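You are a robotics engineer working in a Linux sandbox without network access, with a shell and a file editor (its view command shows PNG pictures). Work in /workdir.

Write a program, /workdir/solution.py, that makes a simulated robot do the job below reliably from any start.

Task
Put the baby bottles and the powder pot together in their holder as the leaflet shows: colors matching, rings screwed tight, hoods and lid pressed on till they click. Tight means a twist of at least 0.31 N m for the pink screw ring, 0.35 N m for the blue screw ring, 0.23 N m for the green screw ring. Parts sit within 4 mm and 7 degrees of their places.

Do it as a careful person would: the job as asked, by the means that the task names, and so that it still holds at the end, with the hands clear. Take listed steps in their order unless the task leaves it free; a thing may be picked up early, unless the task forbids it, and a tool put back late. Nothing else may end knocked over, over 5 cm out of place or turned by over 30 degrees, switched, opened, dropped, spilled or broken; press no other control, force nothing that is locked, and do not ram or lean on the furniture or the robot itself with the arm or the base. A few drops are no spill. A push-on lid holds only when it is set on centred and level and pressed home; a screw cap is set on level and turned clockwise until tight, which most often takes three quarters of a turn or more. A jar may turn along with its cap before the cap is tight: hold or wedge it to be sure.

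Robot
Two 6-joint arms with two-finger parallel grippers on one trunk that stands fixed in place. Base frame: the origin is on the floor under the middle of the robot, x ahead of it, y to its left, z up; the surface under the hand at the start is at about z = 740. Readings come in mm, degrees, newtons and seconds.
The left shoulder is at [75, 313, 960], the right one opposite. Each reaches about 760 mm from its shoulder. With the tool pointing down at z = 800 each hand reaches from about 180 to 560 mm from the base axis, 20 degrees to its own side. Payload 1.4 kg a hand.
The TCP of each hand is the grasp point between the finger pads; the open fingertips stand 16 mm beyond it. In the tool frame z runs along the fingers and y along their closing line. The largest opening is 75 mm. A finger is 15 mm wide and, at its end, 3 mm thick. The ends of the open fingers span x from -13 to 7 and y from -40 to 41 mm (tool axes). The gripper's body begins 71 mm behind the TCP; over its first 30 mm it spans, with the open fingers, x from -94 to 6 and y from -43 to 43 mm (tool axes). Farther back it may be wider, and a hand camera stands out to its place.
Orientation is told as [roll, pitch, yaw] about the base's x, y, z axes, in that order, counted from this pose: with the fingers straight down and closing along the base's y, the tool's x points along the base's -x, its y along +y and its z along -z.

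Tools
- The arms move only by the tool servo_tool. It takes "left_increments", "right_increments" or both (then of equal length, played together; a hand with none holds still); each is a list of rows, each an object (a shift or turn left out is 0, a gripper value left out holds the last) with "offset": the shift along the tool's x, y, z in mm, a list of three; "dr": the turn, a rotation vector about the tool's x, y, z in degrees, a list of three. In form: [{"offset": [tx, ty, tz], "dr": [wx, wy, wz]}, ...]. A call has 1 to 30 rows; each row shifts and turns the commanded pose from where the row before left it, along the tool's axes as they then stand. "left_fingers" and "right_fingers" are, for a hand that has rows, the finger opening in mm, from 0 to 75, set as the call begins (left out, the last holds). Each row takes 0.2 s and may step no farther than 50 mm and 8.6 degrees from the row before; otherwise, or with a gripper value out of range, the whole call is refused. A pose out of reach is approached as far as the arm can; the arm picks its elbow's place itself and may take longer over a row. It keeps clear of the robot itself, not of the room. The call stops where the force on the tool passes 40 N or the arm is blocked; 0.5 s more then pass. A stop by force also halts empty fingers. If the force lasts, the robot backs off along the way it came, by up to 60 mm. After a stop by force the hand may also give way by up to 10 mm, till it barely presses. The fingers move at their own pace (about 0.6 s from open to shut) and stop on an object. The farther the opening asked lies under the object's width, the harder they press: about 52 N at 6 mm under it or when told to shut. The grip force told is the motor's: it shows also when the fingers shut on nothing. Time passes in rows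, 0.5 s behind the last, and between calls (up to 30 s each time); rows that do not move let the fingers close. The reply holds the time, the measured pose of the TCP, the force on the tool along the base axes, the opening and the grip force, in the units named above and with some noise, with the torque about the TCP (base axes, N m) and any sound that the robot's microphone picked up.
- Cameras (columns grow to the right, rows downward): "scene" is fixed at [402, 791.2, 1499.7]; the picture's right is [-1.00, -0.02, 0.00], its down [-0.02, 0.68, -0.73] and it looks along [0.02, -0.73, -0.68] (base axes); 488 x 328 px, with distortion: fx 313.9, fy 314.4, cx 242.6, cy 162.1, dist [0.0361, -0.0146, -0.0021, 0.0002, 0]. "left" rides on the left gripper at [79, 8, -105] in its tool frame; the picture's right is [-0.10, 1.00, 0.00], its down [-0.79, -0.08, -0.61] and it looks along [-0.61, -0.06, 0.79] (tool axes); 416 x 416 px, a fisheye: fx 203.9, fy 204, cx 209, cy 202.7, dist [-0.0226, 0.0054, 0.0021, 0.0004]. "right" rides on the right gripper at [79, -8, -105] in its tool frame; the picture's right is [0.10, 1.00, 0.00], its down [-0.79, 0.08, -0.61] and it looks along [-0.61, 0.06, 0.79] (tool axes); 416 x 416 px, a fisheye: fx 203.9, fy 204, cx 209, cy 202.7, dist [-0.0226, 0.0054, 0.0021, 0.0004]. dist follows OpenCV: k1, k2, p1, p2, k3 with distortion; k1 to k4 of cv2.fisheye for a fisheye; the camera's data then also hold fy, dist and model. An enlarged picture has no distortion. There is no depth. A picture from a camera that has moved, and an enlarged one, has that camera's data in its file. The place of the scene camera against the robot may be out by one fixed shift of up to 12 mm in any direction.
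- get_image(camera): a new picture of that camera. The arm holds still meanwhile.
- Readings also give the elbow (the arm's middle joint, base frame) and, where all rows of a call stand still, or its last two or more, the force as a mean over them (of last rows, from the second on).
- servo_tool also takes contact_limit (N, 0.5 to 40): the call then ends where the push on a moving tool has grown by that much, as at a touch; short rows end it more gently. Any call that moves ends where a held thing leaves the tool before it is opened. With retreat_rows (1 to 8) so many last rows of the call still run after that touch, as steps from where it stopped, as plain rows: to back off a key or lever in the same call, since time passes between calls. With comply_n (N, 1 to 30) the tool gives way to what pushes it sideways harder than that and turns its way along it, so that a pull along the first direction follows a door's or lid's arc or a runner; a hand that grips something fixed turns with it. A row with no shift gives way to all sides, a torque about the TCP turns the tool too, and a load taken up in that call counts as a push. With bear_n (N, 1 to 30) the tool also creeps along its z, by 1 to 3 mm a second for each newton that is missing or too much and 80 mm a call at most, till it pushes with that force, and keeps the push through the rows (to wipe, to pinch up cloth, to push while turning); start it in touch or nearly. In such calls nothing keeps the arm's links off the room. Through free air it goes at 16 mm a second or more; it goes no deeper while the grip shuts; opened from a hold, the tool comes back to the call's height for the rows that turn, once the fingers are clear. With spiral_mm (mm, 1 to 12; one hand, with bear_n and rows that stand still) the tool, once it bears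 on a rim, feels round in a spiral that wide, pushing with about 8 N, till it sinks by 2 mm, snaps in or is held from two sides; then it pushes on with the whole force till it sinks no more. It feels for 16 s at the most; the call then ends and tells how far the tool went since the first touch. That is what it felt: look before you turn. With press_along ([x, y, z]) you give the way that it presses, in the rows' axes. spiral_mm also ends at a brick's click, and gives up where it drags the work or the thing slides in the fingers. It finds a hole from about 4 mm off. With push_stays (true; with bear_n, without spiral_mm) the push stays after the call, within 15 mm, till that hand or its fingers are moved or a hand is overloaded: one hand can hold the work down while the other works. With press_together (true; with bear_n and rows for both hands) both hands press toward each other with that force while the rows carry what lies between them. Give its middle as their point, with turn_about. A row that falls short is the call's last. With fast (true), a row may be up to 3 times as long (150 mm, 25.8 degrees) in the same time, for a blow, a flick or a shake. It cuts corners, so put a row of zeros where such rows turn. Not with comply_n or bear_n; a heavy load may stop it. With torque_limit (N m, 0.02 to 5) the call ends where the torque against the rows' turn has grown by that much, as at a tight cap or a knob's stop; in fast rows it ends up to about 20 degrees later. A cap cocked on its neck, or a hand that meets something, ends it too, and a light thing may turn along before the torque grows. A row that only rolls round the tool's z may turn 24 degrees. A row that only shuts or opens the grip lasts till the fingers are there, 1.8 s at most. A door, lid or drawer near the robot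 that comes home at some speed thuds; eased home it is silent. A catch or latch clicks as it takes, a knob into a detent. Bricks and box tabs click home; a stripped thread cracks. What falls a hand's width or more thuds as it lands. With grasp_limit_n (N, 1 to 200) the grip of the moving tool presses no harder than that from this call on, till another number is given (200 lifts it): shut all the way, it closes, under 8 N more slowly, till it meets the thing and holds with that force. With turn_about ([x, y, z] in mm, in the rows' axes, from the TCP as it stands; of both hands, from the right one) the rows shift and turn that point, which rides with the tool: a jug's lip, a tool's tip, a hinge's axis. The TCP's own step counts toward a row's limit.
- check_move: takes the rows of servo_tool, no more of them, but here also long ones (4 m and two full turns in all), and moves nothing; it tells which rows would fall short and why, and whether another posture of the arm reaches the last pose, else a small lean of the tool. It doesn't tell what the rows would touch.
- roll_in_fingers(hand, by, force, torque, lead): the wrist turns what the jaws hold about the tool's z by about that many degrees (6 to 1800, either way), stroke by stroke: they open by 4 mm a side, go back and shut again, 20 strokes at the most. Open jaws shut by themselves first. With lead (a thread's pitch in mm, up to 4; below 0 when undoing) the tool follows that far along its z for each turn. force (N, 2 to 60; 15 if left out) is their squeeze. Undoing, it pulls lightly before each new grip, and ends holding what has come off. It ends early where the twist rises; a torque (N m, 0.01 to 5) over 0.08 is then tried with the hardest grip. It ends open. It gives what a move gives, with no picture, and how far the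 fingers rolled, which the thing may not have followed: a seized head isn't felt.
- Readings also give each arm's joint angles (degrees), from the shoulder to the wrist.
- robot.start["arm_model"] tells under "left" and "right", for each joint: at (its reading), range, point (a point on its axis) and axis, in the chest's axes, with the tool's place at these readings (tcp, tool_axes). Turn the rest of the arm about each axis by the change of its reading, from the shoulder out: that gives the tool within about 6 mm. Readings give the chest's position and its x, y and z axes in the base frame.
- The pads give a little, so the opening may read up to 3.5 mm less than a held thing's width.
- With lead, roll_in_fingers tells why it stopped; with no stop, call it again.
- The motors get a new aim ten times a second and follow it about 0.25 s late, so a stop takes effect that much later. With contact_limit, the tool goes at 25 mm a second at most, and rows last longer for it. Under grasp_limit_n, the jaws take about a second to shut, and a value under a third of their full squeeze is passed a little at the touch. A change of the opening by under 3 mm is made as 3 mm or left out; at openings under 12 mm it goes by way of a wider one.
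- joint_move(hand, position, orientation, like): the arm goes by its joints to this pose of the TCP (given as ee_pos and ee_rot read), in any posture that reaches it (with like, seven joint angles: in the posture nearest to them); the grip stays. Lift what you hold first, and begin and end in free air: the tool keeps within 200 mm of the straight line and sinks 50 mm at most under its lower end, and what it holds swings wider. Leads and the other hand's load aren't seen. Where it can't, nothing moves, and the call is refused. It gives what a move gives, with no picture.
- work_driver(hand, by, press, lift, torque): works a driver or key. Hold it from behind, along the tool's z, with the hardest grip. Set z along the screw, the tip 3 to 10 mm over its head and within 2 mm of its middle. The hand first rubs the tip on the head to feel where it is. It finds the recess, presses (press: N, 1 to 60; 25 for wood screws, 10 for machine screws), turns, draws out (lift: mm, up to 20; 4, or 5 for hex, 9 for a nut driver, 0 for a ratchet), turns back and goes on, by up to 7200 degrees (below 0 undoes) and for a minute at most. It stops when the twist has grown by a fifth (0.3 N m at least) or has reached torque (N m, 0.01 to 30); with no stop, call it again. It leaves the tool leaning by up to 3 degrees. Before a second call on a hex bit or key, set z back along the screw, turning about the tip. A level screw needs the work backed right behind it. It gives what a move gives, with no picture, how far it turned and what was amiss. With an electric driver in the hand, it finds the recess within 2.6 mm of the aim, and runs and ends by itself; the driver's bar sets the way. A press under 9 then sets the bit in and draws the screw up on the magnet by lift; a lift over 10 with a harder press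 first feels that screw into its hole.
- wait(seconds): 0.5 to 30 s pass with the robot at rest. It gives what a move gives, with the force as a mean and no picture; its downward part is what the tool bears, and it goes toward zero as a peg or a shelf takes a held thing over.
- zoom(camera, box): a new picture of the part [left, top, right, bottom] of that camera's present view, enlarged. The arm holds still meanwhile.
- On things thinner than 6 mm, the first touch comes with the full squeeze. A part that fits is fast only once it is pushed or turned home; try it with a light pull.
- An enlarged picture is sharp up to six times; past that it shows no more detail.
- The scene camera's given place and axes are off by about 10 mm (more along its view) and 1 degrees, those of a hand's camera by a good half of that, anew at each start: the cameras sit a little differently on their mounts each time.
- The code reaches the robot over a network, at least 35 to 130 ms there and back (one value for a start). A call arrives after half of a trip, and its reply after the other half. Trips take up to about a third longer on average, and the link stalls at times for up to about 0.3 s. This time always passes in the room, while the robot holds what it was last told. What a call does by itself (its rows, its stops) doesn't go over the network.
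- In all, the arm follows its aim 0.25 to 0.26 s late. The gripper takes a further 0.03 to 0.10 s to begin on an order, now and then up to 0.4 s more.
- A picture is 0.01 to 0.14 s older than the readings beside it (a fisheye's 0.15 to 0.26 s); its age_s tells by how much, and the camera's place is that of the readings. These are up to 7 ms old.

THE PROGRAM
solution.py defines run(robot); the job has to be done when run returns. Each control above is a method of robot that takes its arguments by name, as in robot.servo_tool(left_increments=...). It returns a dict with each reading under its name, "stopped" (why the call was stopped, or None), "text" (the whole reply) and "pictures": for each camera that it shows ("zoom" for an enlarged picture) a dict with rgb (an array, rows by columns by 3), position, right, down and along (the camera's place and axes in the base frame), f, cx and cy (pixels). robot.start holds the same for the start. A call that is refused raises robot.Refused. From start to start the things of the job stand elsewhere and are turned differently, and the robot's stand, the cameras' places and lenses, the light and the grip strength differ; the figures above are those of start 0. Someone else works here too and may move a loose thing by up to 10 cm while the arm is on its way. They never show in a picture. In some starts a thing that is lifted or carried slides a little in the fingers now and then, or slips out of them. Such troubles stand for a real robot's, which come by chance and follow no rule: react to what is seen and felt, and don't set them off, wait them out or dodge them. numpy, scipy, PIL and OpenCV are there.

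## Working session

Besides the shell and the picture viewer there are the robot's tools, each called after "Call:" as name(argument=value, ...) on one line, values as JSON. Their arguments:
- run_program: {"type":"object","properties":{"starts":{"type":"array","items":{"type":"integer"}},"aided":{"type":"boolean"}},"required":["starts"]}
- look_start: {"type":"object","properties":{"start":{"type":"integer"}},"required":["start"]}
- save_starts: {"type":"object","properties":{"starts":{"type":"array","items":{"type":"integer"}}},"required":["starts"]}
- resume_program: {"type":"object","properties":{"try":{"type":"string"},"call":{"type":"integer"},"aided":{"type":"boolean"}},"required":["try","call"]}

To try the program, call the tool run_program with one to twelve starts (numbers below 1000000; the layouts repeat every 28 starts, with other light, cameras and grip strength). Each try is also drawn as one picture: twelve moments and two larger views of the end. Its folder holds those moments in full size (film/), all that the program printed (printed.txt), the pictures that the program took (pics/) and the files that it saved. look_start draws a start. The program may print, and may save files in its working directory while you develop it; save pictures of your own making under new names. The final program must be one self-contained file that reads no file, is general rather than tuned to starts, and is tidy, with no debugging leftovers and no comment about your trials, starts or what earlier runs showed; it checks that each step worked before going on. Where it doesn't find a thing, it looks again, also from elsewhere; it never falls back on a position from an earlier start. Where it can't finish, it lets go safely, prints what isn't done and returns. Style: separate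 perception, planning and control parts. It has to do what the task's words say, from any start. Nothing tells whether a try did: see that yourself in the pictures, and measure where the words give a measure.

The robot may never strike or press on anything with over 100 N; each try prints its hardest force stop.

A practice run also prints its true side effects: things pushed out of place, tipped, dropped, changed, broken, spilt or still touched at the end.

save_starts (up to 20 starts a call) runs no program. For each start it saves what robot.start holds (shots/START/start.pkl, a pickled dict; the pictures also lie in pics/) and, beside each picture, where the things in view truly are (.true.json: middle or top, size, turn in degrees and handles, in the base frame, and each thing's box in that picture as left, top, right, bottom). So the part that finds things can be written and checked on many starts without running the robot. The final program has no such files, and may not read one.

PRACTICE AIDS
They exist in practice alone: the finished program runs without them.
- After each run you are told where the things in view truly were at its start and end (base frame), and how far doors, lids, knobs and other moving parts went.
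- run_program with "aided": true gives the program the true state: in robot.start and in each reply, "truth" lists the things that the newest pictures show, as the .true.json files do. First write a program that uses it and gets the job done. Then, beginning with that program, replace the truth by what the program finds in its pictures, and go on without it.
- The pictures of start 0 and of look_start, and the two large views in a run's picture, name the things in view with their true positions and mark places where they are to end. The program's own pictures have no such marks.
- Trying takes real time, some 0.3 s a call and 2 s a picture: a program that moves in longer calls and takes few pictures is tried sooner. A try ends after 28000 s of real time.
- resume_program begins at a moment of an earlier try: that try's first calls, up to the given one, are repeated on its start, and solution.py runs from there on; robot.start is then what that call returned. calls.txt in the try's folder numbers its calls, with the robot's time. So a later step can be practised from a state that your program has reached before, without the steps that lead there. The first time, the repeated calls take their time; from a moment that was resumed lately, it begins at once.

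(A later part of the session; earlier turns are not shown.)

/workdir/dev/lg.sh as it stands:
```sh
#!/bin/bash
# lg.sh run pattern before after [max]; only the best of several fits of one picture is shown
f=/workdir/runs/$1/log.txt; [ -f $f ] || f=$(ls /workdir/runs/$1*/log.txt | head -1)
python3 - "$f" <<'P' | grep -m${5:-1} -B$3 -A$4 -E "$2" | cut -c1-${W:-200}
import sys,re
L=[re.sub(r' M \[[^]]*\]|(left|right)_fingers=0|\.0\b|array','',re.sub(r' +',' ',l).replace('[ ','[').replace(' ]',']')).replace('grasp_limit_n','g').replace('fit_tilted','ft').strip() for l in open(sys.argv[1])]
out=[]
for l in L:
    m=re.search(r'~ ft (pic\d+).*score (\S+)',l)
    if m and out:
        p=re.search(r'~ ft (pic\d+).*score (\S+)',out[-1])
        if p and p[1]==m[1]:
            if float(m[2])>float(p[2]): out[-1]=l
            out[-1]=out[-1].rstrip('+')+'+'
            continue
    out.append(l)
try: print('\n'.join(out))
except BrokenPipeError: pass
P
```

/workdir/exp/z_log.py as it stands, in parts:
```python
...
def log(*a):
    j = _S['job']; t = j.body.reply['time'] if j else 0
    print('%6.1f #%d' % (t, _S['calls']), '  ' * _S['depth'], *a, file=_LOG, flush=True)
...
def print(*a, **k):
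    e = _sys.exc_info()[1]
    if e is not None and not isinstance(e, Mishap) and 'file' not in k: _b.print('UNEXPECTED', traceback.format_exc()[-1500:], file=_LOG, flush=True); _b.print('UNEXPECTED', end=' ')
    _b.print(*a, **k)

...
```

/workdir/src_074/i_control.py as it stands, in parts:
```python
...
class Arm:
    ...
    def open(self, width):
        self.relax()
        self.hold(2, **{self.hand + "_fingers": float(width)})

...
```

Call:
run_program(starts=[152,144,147,134,184,112,122,126], aided=true)

```text
start 152: the program ran to its end; ended at 1571 s after 917 calls; force stops 0; side effects: none; picture: runs/074_start152/film.png
truly, at the start (base frame, mm): bottle holder middle [564.0, -160.0, 757.0], turned 84.0 degrees; pink baby bottle middle [563.0, 102.0, 796.0], turned -119.0 degrees; vent tube middle [405.0, -366.0, 752.0], turned 27.0 degrees; rubber teat middle [501.0, -434.0, 758.0], turned 115.0 degrees; blue baby bottle middle [429.0, -9.0, 796.0], turned 0.0 degrees; vent tube middle [630.0, -460.0, 756.0], turned 51.0 degrees; rubber teat middle [320.0, -540.0, 758.0], turned 15.0 degrees; green baby bottle middle [604.0, 280.0, 796.0], turned -110.0 degrees; vent tube middle [678.0, -389.0, 752.0], turned -157.0 degrees; rubber teat middle [463.0, -184.0, 758.0], turned 177.0 degrees; milk powder pot middle [472.0, 100.0, 770.0], turned -48.0 degrees; pink screw ring middle [306.0, -340.0, 751.0], turned -44.0 degrees; pink bottle hood middle [427.0, 215.0, 762.0], turned 136.0 degrees; blue screw ring middle [399.0, -110.0, 751.0], turned -48.0 degrees; blue bottle hood middle [356.0, 71.0, 762.0], turned -30.0 degrees; green screw ring middle [399.0, -489.0, 751.0], turned 124.0 degrees
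truly, at the end (base frame, mm): bottle holder middle [345.0, -4.0, 757.0], turned 90.0 degrees; pink baby bottle middle [345.0, -126.0, 804.0], turned -63.0 degrees; blue baby bottle middle [345.0, -43.0, 804.0], turned 15.0 degrees; green baby bottle middle [346.0, 36.0, 804.0], turned 66.0 degrees; rubber teat middle [345.0, 37.0, 883.0], turned -89.0 degrees; milk powder pot middle [346.0, 115.0, 778.0], turned -48.0 degrees; pink screw ring middle [345.0, -126.0, 860.0], turned 112.0 degrees; pink bottle hood middle [345.0, -126.0, 885.0], turned 106.0 degrees; blue screw ring middle [345.0, -43.0, 860.0], turned 81.0 degrees; blue bottle hood middle [345.0, -43.0, 885.0], turned -28.0 degrees; green screw ring middle [346.0, 36.0, 860.0], turned 100.0 degrees; green bottle hood middle [346.0, 36.0, 885.0], turned -108.0 degrees; pot lid middle [346.0, 115.0, 807.0], turned -81.0 degrees; thumb nut middle [409.0, 500.0, 748.0], turned 180.0 degrees; thumb nut middle [409.0, 570.0, 748.0], turned 180.0 degrees; cocoa spray button middle [569.0, 450.0, 952.0], slid to -0.0 (shut 0.0, open 4.0)
truly, parts that move: cocoa spray button slides from 0 (shut) to 4 (open) mm: -0 at the start, -0 to -0 on the way, -0 at the end
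teal vent: the fingers did not get hold of it
teal vent: it is not where it was seen before
teal vent: the fingers did not get hold of it
All parts are in their places, tight and clicked.
time 1571 calls 917 cpu 230

start 144: the program ran to its end; ended at 1460 s after 814 calls; force stops 0; side effects: none; picture: runs/074_start144/film.png
truly, at the start (base frame, mm): bottle holder middle [477.0, -186.0, 757.0], turned -91.0 degrees; pink baby bottle middle [608.0, 154.0, 796.0], turned -29.0 degrees; vent tube middle [564.0, -143.0, 752.0], turned 174.0 degrees; rubber teat middle [379.0, -110.0, 758.0], turned -137.0 degrees; blue baby bottle middle [638.0, -23.0, 796.0], turned -93.0 degrees; vent tube middle [394.0, -298.0, 752.0], turned -165.0 degrees; rubber teat middle [370.0, -428.0, 758.0], turned 66.0 degrees; green baby bottle middle [610.0, -211.0, 796.0], turned -175.0 degrees; vent tube middle [642.0, -580.0, 752.0], turned -95.0 degrees; rubber teat middle [370.0, -345.0, 758.0], turned -73.0 degrees; milk powder pot middle [333.0, -9.0, 770.0], turned 114.0 degrees; pink screw ring middle [623.0, -392.0, 751.0], turned -37.0 degrees; pink bottle hood middle [477.0, 99.0, 762.0], turned 62.0 degrees; blue screw ring middle [366.0, -532.0, 751.0], turned -170.0 degrees; blue bottle hood middle [540.0, 236.0, 762.0], turned 172.0 degrees; green screw ring middle [305.0, -274.0, 751.0], turned 86.0 degrees
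truly, at the end (base frame, mm): bottle holder middle [307.0, -21.0, 757.0], turned -91.0 degrees; pink baby bottle middle [309.0, 98.0, 804.0], turned 41.0 degrees; blue baby bottle middle [308.0, 18.0, 804.0], turned 69.0 degrees; green baby bottle middle [307.0, -62.0, 804.0], turned -110.0 degrees; rubber teat middle [308.0, 18.0, 883.0], turned 22.0 degrees; milk powder pot middle [306.0, -141.0, 778.0], turned 113.0 degrees; pink screw ring middle [309.0, 98.0, 860.0], turned 150.0 degrees; pink bottle hood middle [309.0, 98.0, 885.0], turned 62.0 degrees; blue screw ring middle [308.0, 18.0, 860.0], turned 34.0 degrees; blue bottle hood middle [308.0, 18.0, 885.0], turned 177.0 degrees; green screw ring middle [307.0, -62.0, 860.0], turned -101.0 degrees; green bottle hood middle [307.0, -62.0, 885.0], turned 136.0 degrees; pot lid middle [306.0, -141.0, 807.0], turned -98.0 degrees; thumb nut middle [359.0, 450.0, 748.0], turned 180.0 degrees; thumb nut middle [359.0, 520.0, 748.0], turned 180.0 degrees; cocoa spray collar middle [519.0, 400.0, 937.0], turned to 0.0 degrees (shut 0.0, open 35.0)
truly, parts that move: cocoa spray button slides from 0 (shut) to 4 (open) mm: -0 at the start, -0 to -0 on the way, -0 at the end; cocoa spray collar turns from 0 (shut) to 35 (open) degrees: 0 at the start, 0 to 0 on the way, 0 at the end
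All parts are in their places, tight and clicked.
time 1460 calls 814 cpu 155

start 147: the program ran to its end; ended at 1820 s after 1031 calls; force stops 0; side effects: none; picture: runs/074_start147/film.png
truly, at the start (base frame, mm): bottle holder middle [732.0, -46.0, 757.0], turned -104.0 degrees; pink baby bottle middle [585.0, -9.0, 796.0], turned 23.0 degrees; vent tube middle [542.0, -186.0, 752.0], turned -97.0 degrees; rubber teat middle [485.0, -372.0, 758.0], turned -41.0 degrees; blue baby bottle middle [536.0, 331.0, 796.0], turned 24.0 degrees; vent tube middle [800.0, -290.0, 752.0], turned -128.0 degrees; rubber teat middle [610.0, -385.0, 758.0], turned -98.0 degrees; green baby bottle middle [651.0, 272.0, 796.0], turned -148.0 degrees; vent tube middle [499.0, -287.0, 752.0], turned 39.0 degrees; rubber teat middle [616.0, -485.0, 758.0], turned 87.0 degrees; milk powder pot middle [532.0, 202.0, 770.0], turned -24.0 degrees; pink screw ring middle [463.0, -111.0, 751.0], turned -1.0 degrees; pink bottle hood middle [446.0, 265.0, 762.0], turned -79.0 degrees; blue screw ring middle [516.0, -475.0, 751.0], turned 115.0 degrees; blue bottle hood middle [499.0, -24.0, 762.0], turned -127.0 degrees; green screw ring middle [577.0, -288.0, 751.0], turned -63.0 degrees
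truly, at the end (base frame, mm): bottle holder middle [450.0, -261.0, 757.0], turned -93.0 degrees; pink baby bottle middle [457.0, -142.0, 804.0], turned 87.0 degrees; rubber teat middle [448.0, -303.0, 883.0], turned -9.0 degrees; blue baby bottle middle [453.0, -222.0, 804.0], turned 19.0 degrees; green baby bottle middle [448.0, -302.0, 804.0], turned -113.0 degrees; rubber teat middle [453.0, -224.0, 883.0], turned 124.0 degrees; milk powder pot middle [444.0, -381.0, 778.0], turned -29.0 degrees; pink screw ring middle [457.0, -142.0, 860.0], turned 82.0 degrees; pink bottle hood middle [457.0, -142.0, 885.0], turned -96.0 degrees; blue screw ring middle [453.0, -222.0, 860.0], turned -91.0 degrees; blue bottle hood middle [453.0, -222.0, 885.0], turned -166.0 degrees; green screw ring middle [448.0, -302.0, 860.0], turned 86.0 degrees; green bottle hood middle [448.0, -302.0, 885.0], turned -159.0 degrees; pot lid middle [444.0, -381.0, 807.0], turned -69.0 degrees; cocoa spray button middle [669.0, 500.0, 952.0], slid to -0.0 (shut 0.0, open 4.0); cocoa spray collar middle [669.0, 500.0, 937.0], turned to 0.0 degrees (shut 0.0, open 35.0)
truly, parts that move: cocoa spray button slides from 0 (shut) to 4 (open) mm: -0 at the start, -0 to -0 on the way, -0 at the end; cocoa spray collar turns from 0 (shut) to 35 (open) degrees: 0 at the start, 0 to 0 on the way, 0 at the end
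All parts are in their places, tight and clicked.
time 1820 calls 1031 cpu 243

start 134: the program ran to its end; ended at 1583 s after 895 calls; force stops 0; side effects: none; picture: runs/074_start134/film.png
truly, at the start (base frame, mm): bottle holder middle [484.0, -130.0, 757.0], turned -90.0 degrees; pink baby bottle middle [371.0, 84.0, 796.0], turned 84.0 degrees; vent tube middle [516.0, -335.0, 755.0], turned 148.0 degrees; rubber teat middle [475.0, -582.0, 758.0], turned -109.0 degrees; blue baby bottle middle [587.0, -181.0, 796.0], turned 116.0 degrees; vent tube middle [462.0, -481.0, 752.0], turned -137.0 degrees; rubber teat middle [328.0, -417.0, 758.0], turned -46.0 degrees; green baby bottle middle [440.0, 159.0, 796.0], turned 165.0 degrees; vent tube middle [614.0, -403.0, 752.0], turned 139.0 degrees; rubber teat middle [308.0, -167.0, 758.0], turned 30.0 degrees; milk powder pot middle [587.0, -81.0, 770.0], turned 123.0 degrees; pink screw ring middle [386.0, -73.0, 751.0], turned -59.0 degrees; pink bottle hood middle [318.0, 356.0, 762.0], turned -135.0 degrees; blue screw ring middle [338.0, -289.0, 751.0], turned -172.0 degrees; blue bottle hood middle [752.0, 145.0, 762.0], turned 129.0 degrees; green screw ring middle [427.0, -349.0, 751.0], turned 117.0 degrees
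truly, at the end (base frame, mm): bottle holder middle [307.0, 0.0, 757.0], turned -91.0 degrees; pink baby bottle middle [307.0, 119.0, 804.0], turned 177.0 degrees; blue baby bottle middle [307.0, 42.0, 804.0], turned -96.0 degrees; rubber teat middle [306.0, 43.0, 883.0], turned 104.0 degrees; green baby bottle middle [307.0, -40.0, 804.0], turned -79.0 degrees; milk powder pot middle [305.0, -118.0, 778.0], turned 148.0 degrees; pink screw ring middle [307.0, 119.0, 860.0], turned 154.0 degrees; pink bottle hood middle [307.0, 119.0, 885.0], turned -135.0 degrees; blue screw ring middle [307.0, 42.0, 860.0], turned 93.0 degrees; blue bottle hood middle [754.0, 145.0, 762.0], turned 129.0 degrees; green screw ring middle [307.0, -40.0, 860.0], turned -17.0 degrees; green bottle hood middle [307.0, -40.0, 885.0], turned -71.0 degrees; pot lid middle [305.0, -118.0, 807.0], turned 33.0 degrees; thumb nut middle [359.0, 500.0, 748.0], turned 180.0 degrees; cocoa spray button middle [519.0, 450.0, 952.0], slid to -0.0 (shut 0.0, open 4.0); cocoa spray collar middle [519.0, 450.0, 937.0], turned to 0.0 degrees (shut 0.0, open 35.0)
truly, parts that move: cocoa spray collar turns from 0 (shut) to 35 (open) degrees: 0 at the start, 0 to 0 on the way, 0 at the end; cocoa spray button slides from 0 (shut) to 4 (open) mm: -0 at the start, -0 to -0 on the way, -0 at the end
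blue hood: there is no room to put it down
blue hood: there is no way to take it
blue hood: there is no way to take it
blue hood: there is no way to take it
blue hood: there is no way to take it
Not done: blue hood
time 1583 calls 895 cpu 338

start 184: the program ran to its end; ended at 1764 s after 1008 calls; force stops 0; side effects: none; picture: runs/074_start184/film.png
truly, at the start (base frame, mm): bottle holder middle [534.0, -80.0, 757.0], turned -90.0 degrees; pink baby bottle middle [380.0, -58.0, 796.0], turned -110.0 degrees; vent tube middle [324.0, -417.0, 752.0], turned -157.0 degrees; rubber teat middle [513.0, -472.0, 758.0], turned -149.0 degrees; blue baby bottle middle [466.0, 290.0, 796.0], turned -177.0 degrees; vent tube middle [597.0, -311.0, 800.0], turned 91.0 degrees; rubber teat middle [381.0, -188.0, 758.0], turned 62.0 degrees; green baby bottle middle [674.0, 238.0, 796.0], turned 66.0 degrees; vent tube middle [352.0, -362.0, 752.0], turned 54.0 degrees; rubber teat middle [399.0, -434.0, 758.0], turned -132.0 degrees; milk powder pot middle [419.0, 193.0, 770.0], turned 57.0 degrees; pink screw ring middle [504.0, -336.0, 751.0], turned -143.0 degrees; pink bottle hood middle [544.0, 377.0, 762.0], turned 90.0 degrees; blue screw ring middle [742.0, -351.0, 751.0], turned 175.0 degrees; blue bottle hood middle [436.0, 388.0, 762.0], turned -63.0 degrees; green screw ring middle [625.0, -74.0, 751.0], turned 110.0 degrees
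truly, at the end (base frame, mm): bottle holder middle [388.0, -21.0, 757.0], turned -71.0 degrees; pink baby bottle middle [348.0, 93.0, 804.0], turned 40.0 degrees; blue baby bottle middle [376.0, 18.0, 804.0], turned -24.0 degrees; rubber teat middle [348.0, 94.0, 883.0], turned 162.0 degrees; green baby bottle middle [401.0, -59.0, 804.0], turned 49.0 degrees; milk powder pot middle [427.0, -136.0, 778.0], turned 54.0 degrees; pink screw ring middle [348.0, 93.0, 860.0], turned 160.0 degrees; pink bottle hood middle [348.0, 93.0, 885.0], turned 71.0 degrees; blue screw ring middle [376.0, 18.0, 860.0], turned 90.0 degrees; blue bottle hood middle [376.0, 18.0, 885.0], turned -63.0 degrees; green screw ring middle [401.0, -59.0, 860.0], turned -129.0 degrees; green bottle hood middle [401.0, -59.0, 885.0], turned -52.0 degrees; pot lid middle [427.0, -136.0, 807.0], turned 69.0 degrees; cocoa spray button middle [569.0, 500.0, 952.0], slid to -0.0 (shut 0.0, open 4.0); cocoa spray collar middle [569.0, 500.0, 937.0], turned to 0.0 degrees (shut 0.0, open 35.0); cross bar middle [479.0, 580.0, 750.0], turned -90.0 degrees
truly, parts that move: cocoa spray button slides from 0 (shut) to 4 (open) mm: -0 at the start, -0 to -0 on the way, -0 at the end; cocoa spray collar turns from 0 (shut) to 35 (open) degrees: 0 at the start, 0 to 0 on the way, 0 at the end
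yellow lid: it does not go into its place
All parts are in their places, tight and clicked.
time 1764 calls 1008 cpu 186

start 112: the program ran to its end; ended at 1547 s after 911 calls; force stops 0; side effects: none; picture: runs/074_start112/film.png
truly, at the start (base frame, mm): bottle holder middle [600.0, 23.0, 757.0], turned -66.0 degrees; pink baby bottle middle [633.0, 255.0, 796.0], turned 160.0 degrees; vent tube middle [410.0, -47.0, 752.0], turned 4.0 degrees; rubber teat middle [674.0, -373.0, 758.0], turned 14.0 degrees; blue baby bottle middle [395.0, 67.0, 796.0], turned 125.0 degrees; vent tube middle [371.0, -323.0, 752.0], turned 7.0 degrees; rubber teat middle [345.0, -61.0, 758.0], turned -119.0 degrees; green baby bottle middle [532.0, 301.0, 796.0], turned -98.0 degrees; vent tube middle [421.0, -395.0, 752.0], turned -19.0 degrees; rubber teat middle [720.0, -191.0, 758.0], turned -131.0 degrees; milk powder pot middle [536.0, 407.0, 770.0], turned -33.0 degrees; pink screw ring middle [448.0, -147.0, 751.0], turned -165.0 degrees; pink bottle hood middle [390.0, 429.0, 762.0], turned 141.0 degrees; blue screw ring middle [342.0, -149.0, 751.0], turned -34.0 degrees; blue bottle hood middle [446.0, 303.0, 762.0], turned -9.0 degrees; green screw ring middle [448.0, -256.0, 751.0], turned 102.0 degrees
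truly, at the end (base frame, mm): bottle holder middle [352.0, 56.0, 757.0], turned -90.0 degrees; pink baby bottle middle [353.0, 175.0, 804.0], turned -123.0 degrees; blue baby bottle middle [353.0, 95.0, 804.0], turned -168.0 degrees; green baby bottle middle [351.0, 17.0, 804.0], turned 6.0 degrees; rubber teat middle [351.0, 18.0, 883.0], turned 60.0 degrees; milk powder pot middle [351.0, -65.0, 778.0], turned -68.0 degrees; pink screw ring middle [353.0, 175.0, 860.0], turned 44.0 degrees; pink bottle hood middle [353.0, 175.0, 885.0], turned 141.0 degrees; blue screw ring middle [353.0, 95.0, 860.0], turned 171.0 degrees; blue bottle hood middle [353.0, 95.0, 885.0], turned -8.0 degrees; green screw ring middle [351.0, 17.0, 860.0], turned -40.0 degrees; green bottle hood middle [351.0, 17.0, 885.0], turned -102.0 degrees; pot lid middle [351.0, -65.0, 807.0], turned 90.0 degrees; cocoa spray button middle [569.0, 600.0, 952.0], slid to -0.0 (shut 0.0, open 4.0); cocoa spray collar middle [569.0, 600.0, 937.0], turned to 0.0 degrees (shut 0.0, open 35.0); cocoa spray middle [569.0, 600.0, 835.0], turned -90.0 degrees
truly, parts that move: cocoa spray button slides from 0 (shut) to 4 (open) mm: -0 at the start, -0 to -0 on the way, -0 at the end; cocoa spray collar turns from 0 (shut) to 35 (open) degrees: 0 at the start, 0 to 0 on the way, 0 at the end
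All parts are in their places, tight and clicked.
time 1547 calls 911 cpu 182

start 122: the program ran to its end; ended at 1574 s after 913 calls; force stops 0; side effects: none; picture: runs/074_start122/film.png
truly, at the start (base frame, mm): bottle holder middle [507.0, -97.0, 757.0], turned -89.0 degrees; pink baby bottle middle [395.0, 175.0, 796.0], turned -44.0 degrees; vent tube middle [312.0, -239.0, 748.0], turned 78.0 degrees; rubber teat middle [366.0, -68.0, 758.0], turned 119.0 degrees; blue baby bottle middle [578.0, 235.0, 796.0], turned 84.0 degrees; vent tube middle [654.0, -82.0, 752.0], turned 23.0 degrees; rubber teat middle [405.0, -424.0, 758.0], turned 74.0 degrees; green baby bottle middle [397.0, 15.0, 796.0], turned 152.0 degrees; vent tube middle [590.0, -497.0, 752.0], turned 159.0 degrees; rubber teat middle [328.0, -382.0, 758.0], turned -141.0 degrees; milk powder pot middle [602.0, 22.0, 770.0], turned 43.0 degrees; pink screw ring middle [658.0, -240.0, 751.0], turned -146.0 degrees; pink bottle hood middle [411.0, 374.0, 762.0], turned 73.0 degrees; blue screw ring middle [437.0, -339.0, 751.0], turned -31.0 degrees; blue bottle hood middle [518.0, 350.0, 762.0], turned -2.0 degrees; green screw ring middle [673.0, -383.0, 751.0], turned -78.0 degrees
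truly, at the end (base frame, mm): bottle holder middle [341.0, -21.0, 757.0], turned -90.0 degrees; pink baby bottle middle [342.0, 98.0, 804.0], turned 31.0 degrees; blue baby bottle middle [341.0, 19.0, 804.0], turned 172.0 degrees; green baby bottle middle [340.0, -60.0, 804.0], turned -164.0 degrees; rubber teat middle [341.0, 20.0, 883.0], turned -59.0 degrees; milk powder pot middle [342.0, -142.0, 779.0], turned 43.0 degrees; pink screw ring middle [342.0, 98.0, 860.0], turned 41.0 degrees; pink bottle hood middle [342.0, 98.0, 885.0], turned 74.0 degrees; blue screw ring middle [341.0, 19.0, 860.0], turned 169.0 degrees; blue bottle hood middle [341.0, 19.0, 885.0], turned -1.0 degrees; green screw ring middle [340.0, -60.0, 860.0], turned 68.0 degrees; green bottle hood middle [340.0, -60.0, 885.0], turned 150.0 degrees; pot lid middle [342.0, -142.0, 807.0], turned 171.0 degrees; thumb nut middle [409.0, 550.0, 748.0], turned 180.0 degrees; thumb nut middle [409.0, 620.0, 748.0], turned 180.0 degrees; cocoa spray button middle [569.0, 500.0, 952.0], slid to -0.0 (shut 0.0, open 4.0)
truly, parts that move: cocoa spray button slides from 0 (shut) to 4 (open) mm: -0 at the start, -0 to -0 on the way, -0 at the end; cocoa spray collar turns from 0 (shut) to 35 (open) degrees: 0 at the start, 0 to 0 on the way, 0 at the end
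All parts are in their places, tight and clicked.
time 1574 calls 913 cpu 185

start 126: the program ran to its end; ended at 1536 s after 877 calls; force stops 0; side effects: none; picture: runs/074_start126/film.png
truly, at the start (base frame, mm): bottle holder middle [501.0, -95.0, 757.0], turned -94.0 degrees; pink baby bottle middle [623.0, 16.0, 796.0], turned -61.0 degrees; vent tube middle [421.0, -398.0, 752.0], turned -12.0 degrees; rubber teat middle [461.0, -359.0, 758.0], turned -33.0 degrees; blue baby bottle middle [311.0, -25.0, 796.0], turned 35.0 degrees; vent tube middle [687.0, -269.0, 752.0], turned -25.0 degrees; rubber teat middle [311.0, -256.0, 758.0], turned 47.0 degrees; green baby bottle middle [366.0, 128.0, 796.0], turned 91.0 degrees; vent tube middle [305.0, -572.0, 752.0], turned -147.0 degrees; rubber teat middle [389.0, -518.0, 758.0], turned -117.0 degrees; milk powder pot middle [451.0, 363.0, 770.0], turned -31.0 degrees; pink screw ring middle [307.0, -178.0, 751.0], turned -163.0 degrees; pink bottle hood middle [400.0, -16.0, 762.0], turned -180.0 degrees; blue screw ring middle [340.0, -345.0, 751.0], turned 165.0 degrees; blue bottle hood middle [350.0, 267.0, 762.0], turned 57.0 degrees; green screw ring middle [627.0, -394.0, 751.0], turned -17.0 degrees
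truly, at the end (base frame, mm): bottle holder middle [306.0, 40.0, 757.0], turned -90.0 degrees; pink baby bottle middle [306.0, 159.0, 804.0], turned -4.0 degrees; rubber teat middle [306.0, 81.0, 883.0], turned 4.0 degrees; blue baby bottle middle [306.0, 80.0, 804.0], turned 149.0 degrees; green baby bottle middle [307.0, 1.0, 804.0], turned -149.0 degrees; milk powder pot middle [306.0, -80.0, 778.0], turned -31.0 degrees; pink screw ring middle [306.0, 159.0, 860.0], turned 26.0 degrees; pink bottle hood middle [306.0, 159.0, 885.0], turned 179.0 degrees; blue screw ring middle [306.0, 80.0, 860.0], turned 57.0 degrees; blue bottle hood middle [306.0, 80.0, 885.0], turned 62.0 degrees; green screw ring middle [307.0, 1.0, 860.0], turned -147.0 degrees; green bottle hood middle [307.0, 1.0, 885.0], turned 96.0 degrees; pot lid middle [306.0, -80.0, 807.0], turned -151.0 degrees; thumb nut middle [359.0, 500.0, 748.0], turned 180.0 degrees; cocoa spray button middle [519.0, 450.0, 952.0], slid to -0.0 (shut 0.0, open 4.0); thumb nut middle [359.0, 570.0, 748.0], turned 180.0 degrees
truly, parts that move: cocoa spray button slides from 0 (shut) to 4 (open) mm: -0 at the start, -0 to -0 on the way, -0 at the end
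teal vent: the fingers did not get hold of it
teal vent: it is out of reach
All parts are in their places, tight and clicked.
time 1536 calls 877 cpu 181
```

```bash
cd /workdir; grep -n -A22 "take L Carry(left blue hood" runs/074_start134/log.txt | cut -c1-230 | head -70; grep -c CURBED runs/074_*/log.txt
```

```text
923:1476.9 #872  take L Carry(left blue hood@[751.9 144.  770. ]/0 lean 58 -> rest [440. 182. 770.] lean 58 cost 3.6)
924-1485.3 #876    ~ judge pic227 Sight 0.73 blue hood@[749.8 147.2 771.3]/0 d[-2.1  3.2  1.3] [blue bottle hood [752.0, 145.0, 762.0] yaw 129.0 tilt 0 z[740.0, 785.0]]
925-1485.3 #876    ~ judge pic227 Sight 0.73 blue hood@[749.8 147.2 771.3]/0 d[-0.  0.  0.] [blue bottle hood [752.0, 145.0, 762.0] yaw 129.0 tilt 0 z[740.0, 785.0]]
926-1485.3 #876    ~ judge pic227 Sight 0.49 blue hood@[741.2 150.8 773.8]/0 d[-0.6  1.8 -0.7] [blue bottle hood [752.0, 145.0, 762.0] yaw 129.0 tilt 0 z[740.0, 785.0]]
927-1485.3 #876    ~ judge pic227 Sight 0.43 blue hood@[732.5 154.5 776.3]/0 d[-1.2  3.6 -1.4] [blue bottle hood [752.0, 145.0, 762.0] yaw 129.0 tilt 0 z[740.0, 785.0]]
928-1485.3 #876    ~ judge pic227 Sight 0.63 blue hood@[756.  144.9 769.8]/0 d[-1.9 -0.4  1.7] [blue bottle hood [752.0, 145.0, 762.0] yaw 129.0 tilt 0 z[740.0, 785.0]]
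929-1490.8 #879    centre [ 0.3 -0.8 -0.9] -> [ 0.3 -0.8 -0.9] 0
930-1490.8 #879    DESC [-0.3  0.8  0.9] q3 46 droop [-0.2  0.1 -0.4  0.5 -0.  -0.2] calls 3 grace 0.0
931-1493.4 #880    . l 6 grasp_limit_n=40 left_fingers=0.0 T[743.4 149.  767.2] yaw -10 lean 57 F [0.55, -0.21, 1.0] M [0.06, 0.04, -0.02] w 45.5 gf 36.0   
932-1495.0 #881    take -> True 
933-1495.0 #881  relay L blue hood@[439.8 182.  770. ]/0
934-1498.2 #883    look_at_held L
935-1498.2 #884      ~ fit_tilted pic229 blue hood@[441.1 186.4 819.6]/2 d[-2.4  2.1 -0.6] score 0.48 [blue bottle hood [447.0, 182.0, 811.0] yaw 129.0 tilt 1 z[788.0, 835.0]]
936-1498.2 #884      ~ fit_tilted pic229 blue hood@[449.  184.1 817.9]/1 d[ 5.5 -0.2 -2.4] score 0.56 [blue bottle hood [447.0, 182.0, 811.0] yaw 129.0 tilt 1 z[788.0, 835.0]]
937-1498.2 #884      ~ fit_tilted pic229 blue hood@[439.7 187.1 820.1]/3 d[-2.1  2.5  0. ] score 0.45 [blue bottle hood [447.0, 182.0, 811.0] yaw 129.0 tilt 1 z[788.0, 835.0]]
938-1498.2 #884      ~ fit_tilted pic229 blue hood@[463.8 179.6 814. ]/17 d[18.6 -4.4 -6.1] score 0.65 [blue bottle hood [447.0, 182.0, 811.0] yaw 129.0 tilt 1 z[788.0, 835.0]]
939-1498.2 #884      ~ fit_tilted pic229 blue hood@[444.1 184.  824. ]/24 d[ 4.2 -0.9  4.7] score 0.34 [blue bottle hood [447.0, 182.0, 811.0] yaw 129.0 tilt 1 z[788.0, 835.0]]
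940-1498.2 #884      ~ fit_tilted pic229 blue hood@[434.6 183.  821.1]/23 d[-12.5  -0.6   1.5] score 0.37 [blue bottle hood [447.0, 182.0, 811.0] yaw 129.0 tilt 1 z[788.0, 835.0]]
941-1498.2 #884      look_at_held -> None inside [16.3 -0.2 32.1] axis [-97.  -3. -26.]
942-1498.2 #884    MISHAP there is no room to put it down
943-1498.2 #884  let_go
944-1498.2 #884    put_away L
945-1508.8 #887      . push l 5 T[745.2 149.8 768.9] yaw -9 lean 57 F [-2.2, 0.1, 4.9] w 45.5  
runs/074_start112/log.txt:0
runs/074_start122/log.txt:0
runs/074_start126/log.txt:0
runs/074_start134/log.txt:1
runs/074_start144/log.txt:0
runs/074_start147/log.txt:0
runs/074_start152/log.txt:0
runs/074_start184/log.txt:0
```

```bash
cd /workdir; for s in 152 126; do echo == $s; W=230 dev/lg.sh 074_start$s MISHAP 7 1 2>/dev/null | head -48; done
```

```text
== 152
339.2 #214 ~ ft pic73 teal vent@[340.4 -40.9 861.8]/1 d[-5.4 -0.2 0.9] score 0.93 [vent tube [343, -45, 825] yaw 90 tilt 0 z[775, 875]]
339.2 #214 === step, cpu 83
339.2 #214 take R Carry(right teal vent@[669.7 -348.7 756.8]/81 SPARE lean 37 -> rest [504. -302. 757.] lean 36 cost 5.3)
355.5 #218 ~ judge pic75 Sight 0.88 teal vent@[670.3 -337.3 768.]/82 d[0.6 11.4 11.1] [vent tube [678, -389, 752] yaw -157 tilt 81 z[720, 784]]
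362.3 #222 DESC [-0.3 1. -1.7] q3 41 droop [0.1 -0.3 0. -0.2 0. -0.3] calls 4 grace 0
364.3 #223 . r 6 g=22  T[666.4 -330.3 776.9] yaw -70 lean 38 F [2.73, -0.15, -0.17] w 12.3 gf 0 stopped in row 3 (right hand): the held thing left the tool; the comma
366.1 #224 . r 6 g=22  T[667.6 -330.9 778.6] yaw -70 lean 38 F [0.4, -0.08, 0.03] w 0 gf 41.1
368.4 #226 MISHAP the fingers did not get hold of it
368.4 #226 let_go
== 126
423.7 #252 ~ ft pic82 teal vent@[306.8 -1.3 864.7]/1 d[-1.3 0.4 3.] score 0.80 [vent tube [307, 1, 825] yaw -169 tilt 0 z[775, 875]]
423.7 #252 === step, cpu 98
423.7 #252 take R Carry(right teal vent@[673.2 -310.9 757.1]/83 SPARE lean 49 -> rest [501. -215. 757.] lean 46 cost 6.3)
447.1 #256 ~ judge pic84 Sight 0.88 teal vent@[671.5 -308.7 760.]/82 d[-1.8 2.2 3.] [vent tube [687, -269, 752] yaw -25 tilt 81 z[722, 782]]
452.8 #259 centre [0. 0.4 -0.9] -> [0. 0.4 -0.9] 0
452.8 #259 DESC [-0. -0.4 0.9] q3 52 droop [0.1 0. 0.3 -0.3 -0. 0.1] calls 3 grace 0
455.4 #260 . r 6 g=22  T[666.2 -314.9 766.4] yaw 69 lean 48 F [-1.17, 0.1, 0.82] w 27.4 gf 19.6
458.2 #262 MISHAP the fingers did not get hold of it
458.2 #262 let_go
```

```bash
cd /workdir/dev; cat lk.py; OMP_NUM_THREADS=1 python3 lk.py 074_start134 227 229; sed -n 945,965p ../runs/074_start134/log.txt | cut -c1-200; grep -B6 -A3 CURBED ../runs/074_start134/log.txt | cut -c1-200
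```

```text
import sys; sys.path.insert(0,'/workdir/dev')
from lib import *
# usage: lk.py run n n n ...   (raw pictures with the model's parts drawn in; suffix r = raw only)
L=looks(sys.argv[1]); ims=[]
for a in sys.argv[2:]:
    n=int(a.rstrip('r')); x=[l for l in L if l['n']==n][0]; pic,P=revive(x)
    k=480/pic.rgb.shape[1]
    im=draw(pic,[] if a.endswith('r') else [p for p in P if length(p.centre-pic.eye)<420],k=k,others=P)
    cv2.putText(im,a,(4,14),0,0.5,(255,255,0)); ims.append(im[:480,:480])
while len(ims)%3 and len(ims)>3: ims.append(0*ims[0])
rows=[np.hstack(ims[i:i+3]) for i in range(0,len(ims),3)]
Image.fromarray(np.vstack(rows)).save('/workdir/view/a.png')
1508.8 #887      . push l 5 T[745.2 149.8 768.9] yaw -9 lean 57 F [-2.2, 0.1, 4.9] w 45.5  
1510.6 #888      . push l 0 T[745.2 150.  767.6] yaw -9 lean 58 F [0.2, 0.2, 0.5] w 45.5  
1514.8 #891  === step, cpu 173
1514.8 #891  let_go
1547.5 #893  === step, cpu 214
1547.5 #893  let_go
1547.5 #893  === step, cpu 256
1547.5 #893  let_go
1547.5 #893  === step, cpu 297
1547.5 #893  let_go
1547.5 #893  === step, cpu 338
1330.2 #785        is_down False
1330.2 #785        lowered [ 3.7 -6.2 12.5]
1346.9 #786      . l 4 bear_n=8 spiral_mm=4 T[ 311.3 -127.1  828.9] yaw -34 lean 4 F [-0.24, 0.1, 9.12] M [0.15, -0.02, -0.01] w 50.7 gf 51.5   {'the left tool went since the first touch': [0.8, -0.2,
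1346.9 #786        is_down False
1346.9 #786        lowered [ 3.3 -7.6 12.4]
1346.9 #786      lower_on -> ([ 308.8 -120.1  798.8], False) 
1346.9 #786    CURBED left [59.4 66.9 34.1 72.5 91.7 26.6] effort
1349.0 #788    sight_seat L yellow well@[ 307.6 -119.3  768. ]/0
1349.8 #790      look_at_held L
1349.8 #791        ~ fit_tilted pic203 yellow lid@[ 306.8 -122.4  860. ]/1 d[-0.2  0.3  0.2] score 0.96 [pot lid [308.0, -122.0, 859.0] yaw 43.0 tilt 0 z[852.0, 866.0]]
```

View /workdir/view/a.png

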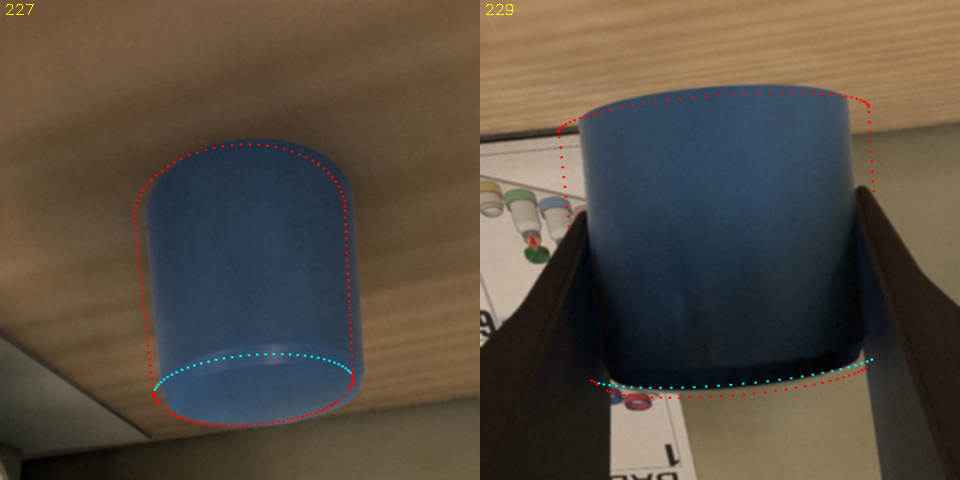

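```bash
cd /workdir/dev; cat > q10.py <<'EOF'
import re,glob,numpy as np
for f in sorted(glob.glob('/workdir/runs/0[5-7]*/log.txt')):
    L=open(f).read().split('\n'); groups={}
    for l in L:
        m=re.search(r'fit_tilted pic(\d+) (\w+ \w+)@\[(.*?)\]/(\d+) d\[(.*?)\] score ([\d.]+)(?: \[(.*?) \[(.*?)\] yaw .* tilt (\d+))?',l)
        if m: groups.setdefault((m[1],m[2]),[]).append(m)
    for k,g in groups.items():
        if len(g)>1 and 'vent' not in k[1] and g[0][9]:
            sc=np.array([float(m[6]) for m in g]); adj=sc-0.15*(np.arange(len(g))>0); b=adj.argmax()
            print(f.split('/')[-2],k,'n',len(g),'first %.2f'%sc[0],'alt %.2f tilt %s'%(sc[1:].max(),g[1+sc[1:].argmax()][4]),'TAKEN' if b else '','true tilt',g[0][9],g[0][7])
EOF
python3 q10.py | cut -c1-150 | tail -60
```

```text
066_start235 ('41', 'cream pot') n 6 first 0.43 alt 0.39 tilt 25  true tilt 1 milk powder pot
066_start235 ('43', 'cream pot') n 6 first 0.55 alt 0.59 tilt 16  true tilt 1 milk powder pot
066_start235 ('44', 'cream pot') n 6 first 0.46 alt 0.47 tilt 31  true tilt 0 milk powder pot
066_start235 ('46', 'cream pot') n 6 first 0.45 alt 0.40 tilt 1  true tilt 0 milk powder pot
066_start235 ('48', 'cream pot') n 6 first 0.52 alt 0.54 tilt 3  true tilt 0 milk powder pot
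066_start235 ('49', 'cream pot') n 6 first 0.47 alt 0.47 tilt 1  true tilt 1 milk powder pot
066_start235 ('57', 'blue bottle') n 6 first 0.60 alt 0.60 tilt 0  true tilt 0 blue baby bottle
066_start235 ('226', 'yellow lid') n 4 first 0.60 alt 0.93 tilt 5 TAKEN true tilt 6 pot lid
068_start115 ('29', 'blue hood') n 6 first 0.51 alt 0.52 tilt 3  true tilt 1 blue bottle hood
068_start115 ('41', 'green hood') n 6 first 0.59 alt 0.59 tilt 3  true tilt 0 blue baby bottle
068_start115 ('67', 'blue bottle') n 6 first 0.57 alt 0.57 tilt 0  true tilt 0 blue baby bottle
068_start115 ('68', 'blue bottle') n 7 first 0.54 alt 0.24 tilt 22  true tilt 0 blue baby bottle
068_start115 ('94', 'green bottle') n 6 first 0.56 alt 0.56 tilt 1  true tilt 1 green baby bottle
068_start115 ('97', 'green bottle') n 6 first 0.53 alt 0.53 tilt 0  true tilt 0 green baby bottle
068_start115 ('262', 'blue hood') n 6 first 0.59 alt 0.59 tilt 2  true tilt 1 blue bottle hood
068_start117 ('47', 'green bottle') n 6 first 0.59 alt 0.59 tilt 0  true tilt 0 green baby bottle
068_start117 ('222', 'blue hood') n 6 first 0.58 alt 0.58 tilt 1  true tilt 2 blue bottle hood
068_start117 ('225', 'blue hood') n 6 first 0.53 alt 0.53 tilt 11  true tilt 3 blue bottle hood
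068_start119 ('60', 'blue bottle') n 7 first 0.52 alt 0.25 tilt 23  true tilt 0 blue baby bottle
068_start132 ('228', 'blue hood') n 6 first 0.50 alt 0.51 tilt 2  true tilt 1 blue bottle hood
068_start132 ('230', 'blue hood') n 6 first 0.52 alt 0.52 tilt 0  true tilt 2 blue bottle hood
068_start132 ('231', 'blue hood') n 6 first 0.49 alt 0.58 tilt 4  true tilt 2 blue bottle hood
068_start156 ('38', 'cream pot') n 6 first 0.44 alt 0.43 tilt 3  true tilt 2 milk powder pot
068_start156 ('39', 'cream pot') n 6 first 0.46 alt 0.46 tilt 1  true tilt 1 milk powder pot
068_start156 ('40', 'cream pot') n 7 first 0.52 alt 0.38 tilt 17  true tilt 0 milk powder pot
068_start156 ('47', 'pink bottle') n 6 first 0.58 alt 0.58 tilt 0  true tilt 1 pink baby bottle
068_start156 ('48', 'pink bottle') n 7 first 0.47 alt 0.18 tilt 23  true tilt 0 pink baby bottle
068_start156 ('56', 'blue bottle') n 7 first 0.45 alt 0.21 tilt 23  true tilt 0 blue baby bottle
068_start263 ('44', 'cream pot') n 6 first 0.40 alt 0.51 tilt 8  true tilt 1 milk powder pot
068_start263 ('46', 'cream pot') n 6 first 0.48 alt 0.50 tilt 1  true tilt 1 milk powder pot
068_start263 ('47', 'cream pot') n 6 first 0.46 alt 0.51 tilt 5  true tilt 1 milk powder pot
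068_start263 ('48', 'cream pot') n 7 first 0.55 alt 0.47 tilt 25  true tilt 0 milk powder pot
068_start263 ('55', 'blue bottle') n 6 first 0.56 alt 0.56 tilt 1  true tilt 1 blue baby bottle
068_start263 ('213', 'yellow lid') n 4 first 0.41 alt 0.92 tilt 15 TAKEN true tilt 16 pot lid
068_start263 ('239', 'blue hood') n 6 first 0.55 alt 0.58 tilt 3  true tilt 1 blue bottle hood
068_start263 ('242', 'blue hood') n 6 first 0.59 alt 0.60 tilt 4  true tilt 1 blue bottle hood
074_start122 ('55', 'pink bottle') n 6 first 0.60 alt 0.60 tilt 0  true tilt 0 pink baby bottle
074_start122 ('232', 'blue hood') n 6 first 0.59 alt 0.59 tilt 2  true tilt 1 blue bottle hood
074_start126 ('225', 'blue hood') n 6 first 0.59 alt 0.54 tilt 3  true tilt 0 blue bottle hood
074_start134 ('47', 'pink bottle') n 6 first 0.59 alt 0.59 tilt 0  true tilt 1 pink baby bottle
074_start134 ('64', 'blue bottle') n 7 first 0.49 alt 0.24 tilt 22  true tilt 0 blue baby bottle
074_start134 ('229', 'blue hood') n 6 first 0.48 alt 0.65 tilt 17 TAKEN true tilt 1 blue bottle hood
074_start144 ('207', 'blue hood') n 6 first 0.54 alt 0.55 tilt 6  true tilt 1 blue bottle hood
074_start147 ('52', 'cream pot') n 6 first 0.40 alt 0.40 tilt 2  true tilt 1 milk powder pot
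074_start147 ('54', 'cream pot') n 6 first 0.35 alt 0.35 tilt 1  true tilt 1 milk powder pot
074_start147 ('55', 'cream pot') n 6 first 0.44 alt 0.45 tilt 1  true tilt 0 milk powder pot
074_start147 ('74', 'green bottle') n 6 first 0.45 alt 0.45 tilt 1  true tilt 0 green baby bottle
074_start147 ('75', 'green bottle') n 6 first 0.57 alt 0.57 tilt 1  true tilt 0 green baby bottle
074_start147 ('85', 'pink bottle') n 6 first 0.34 alt 0.69 tilt 7 TAKEN true tilt 8 pink baby bottle
074_start147 ('130', 'amber teat') n 6 first 0.56 alt 0.54 tilt 28  true tilt 0 rubber teat
074_start147 ('149', 'amber teat') n 6 first 0.51 alt 0.51 tilt 2  true tilt 1 rubber teat
074_start184 ('38', 'cream pot') n 6 first 0.46 alt 0.45 tilt 0  true tilt 0 milk powder pot
074_start184 ('39', 'cream pot') n 6 first 0.48 alt 0.48 tilt 0  true tilt 1 milk powder pot
074_start184 ('40', 'cream pot') n 7 first 0.50 alt 0.41 tilt 25  true tilt 0 milk powder pot
074_start184 ('47', 'pink bottle') n 6 first 0.56 alt 0.56 tilt 0  true tilt 0 pink baby bottle
074_start184 ('48', 'pink bottle') n 7 first 0.53 alt 0.16 tilt 23  true tilt 0 pink baby bottle
074_start184 ('217', 'yellow lid') n 6 first 0.03 alt 0.05 tilt 2  true tilt 2 pot lid
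074_start184 ('222', 'yellow lid') n 6 first 0.06 alt 0.09 tilt 36  true tilt 1 pot lid
074_start184 ('227', 'yellow lid') n 6 first 0.00 alt 0.04 tilt 26  true tilt 2 pot lid
074_start184 ('249', 'blue hood') n 6 first 0.57 alt 0.57 tilt 4  true tilt 1 blue bottle hood
```

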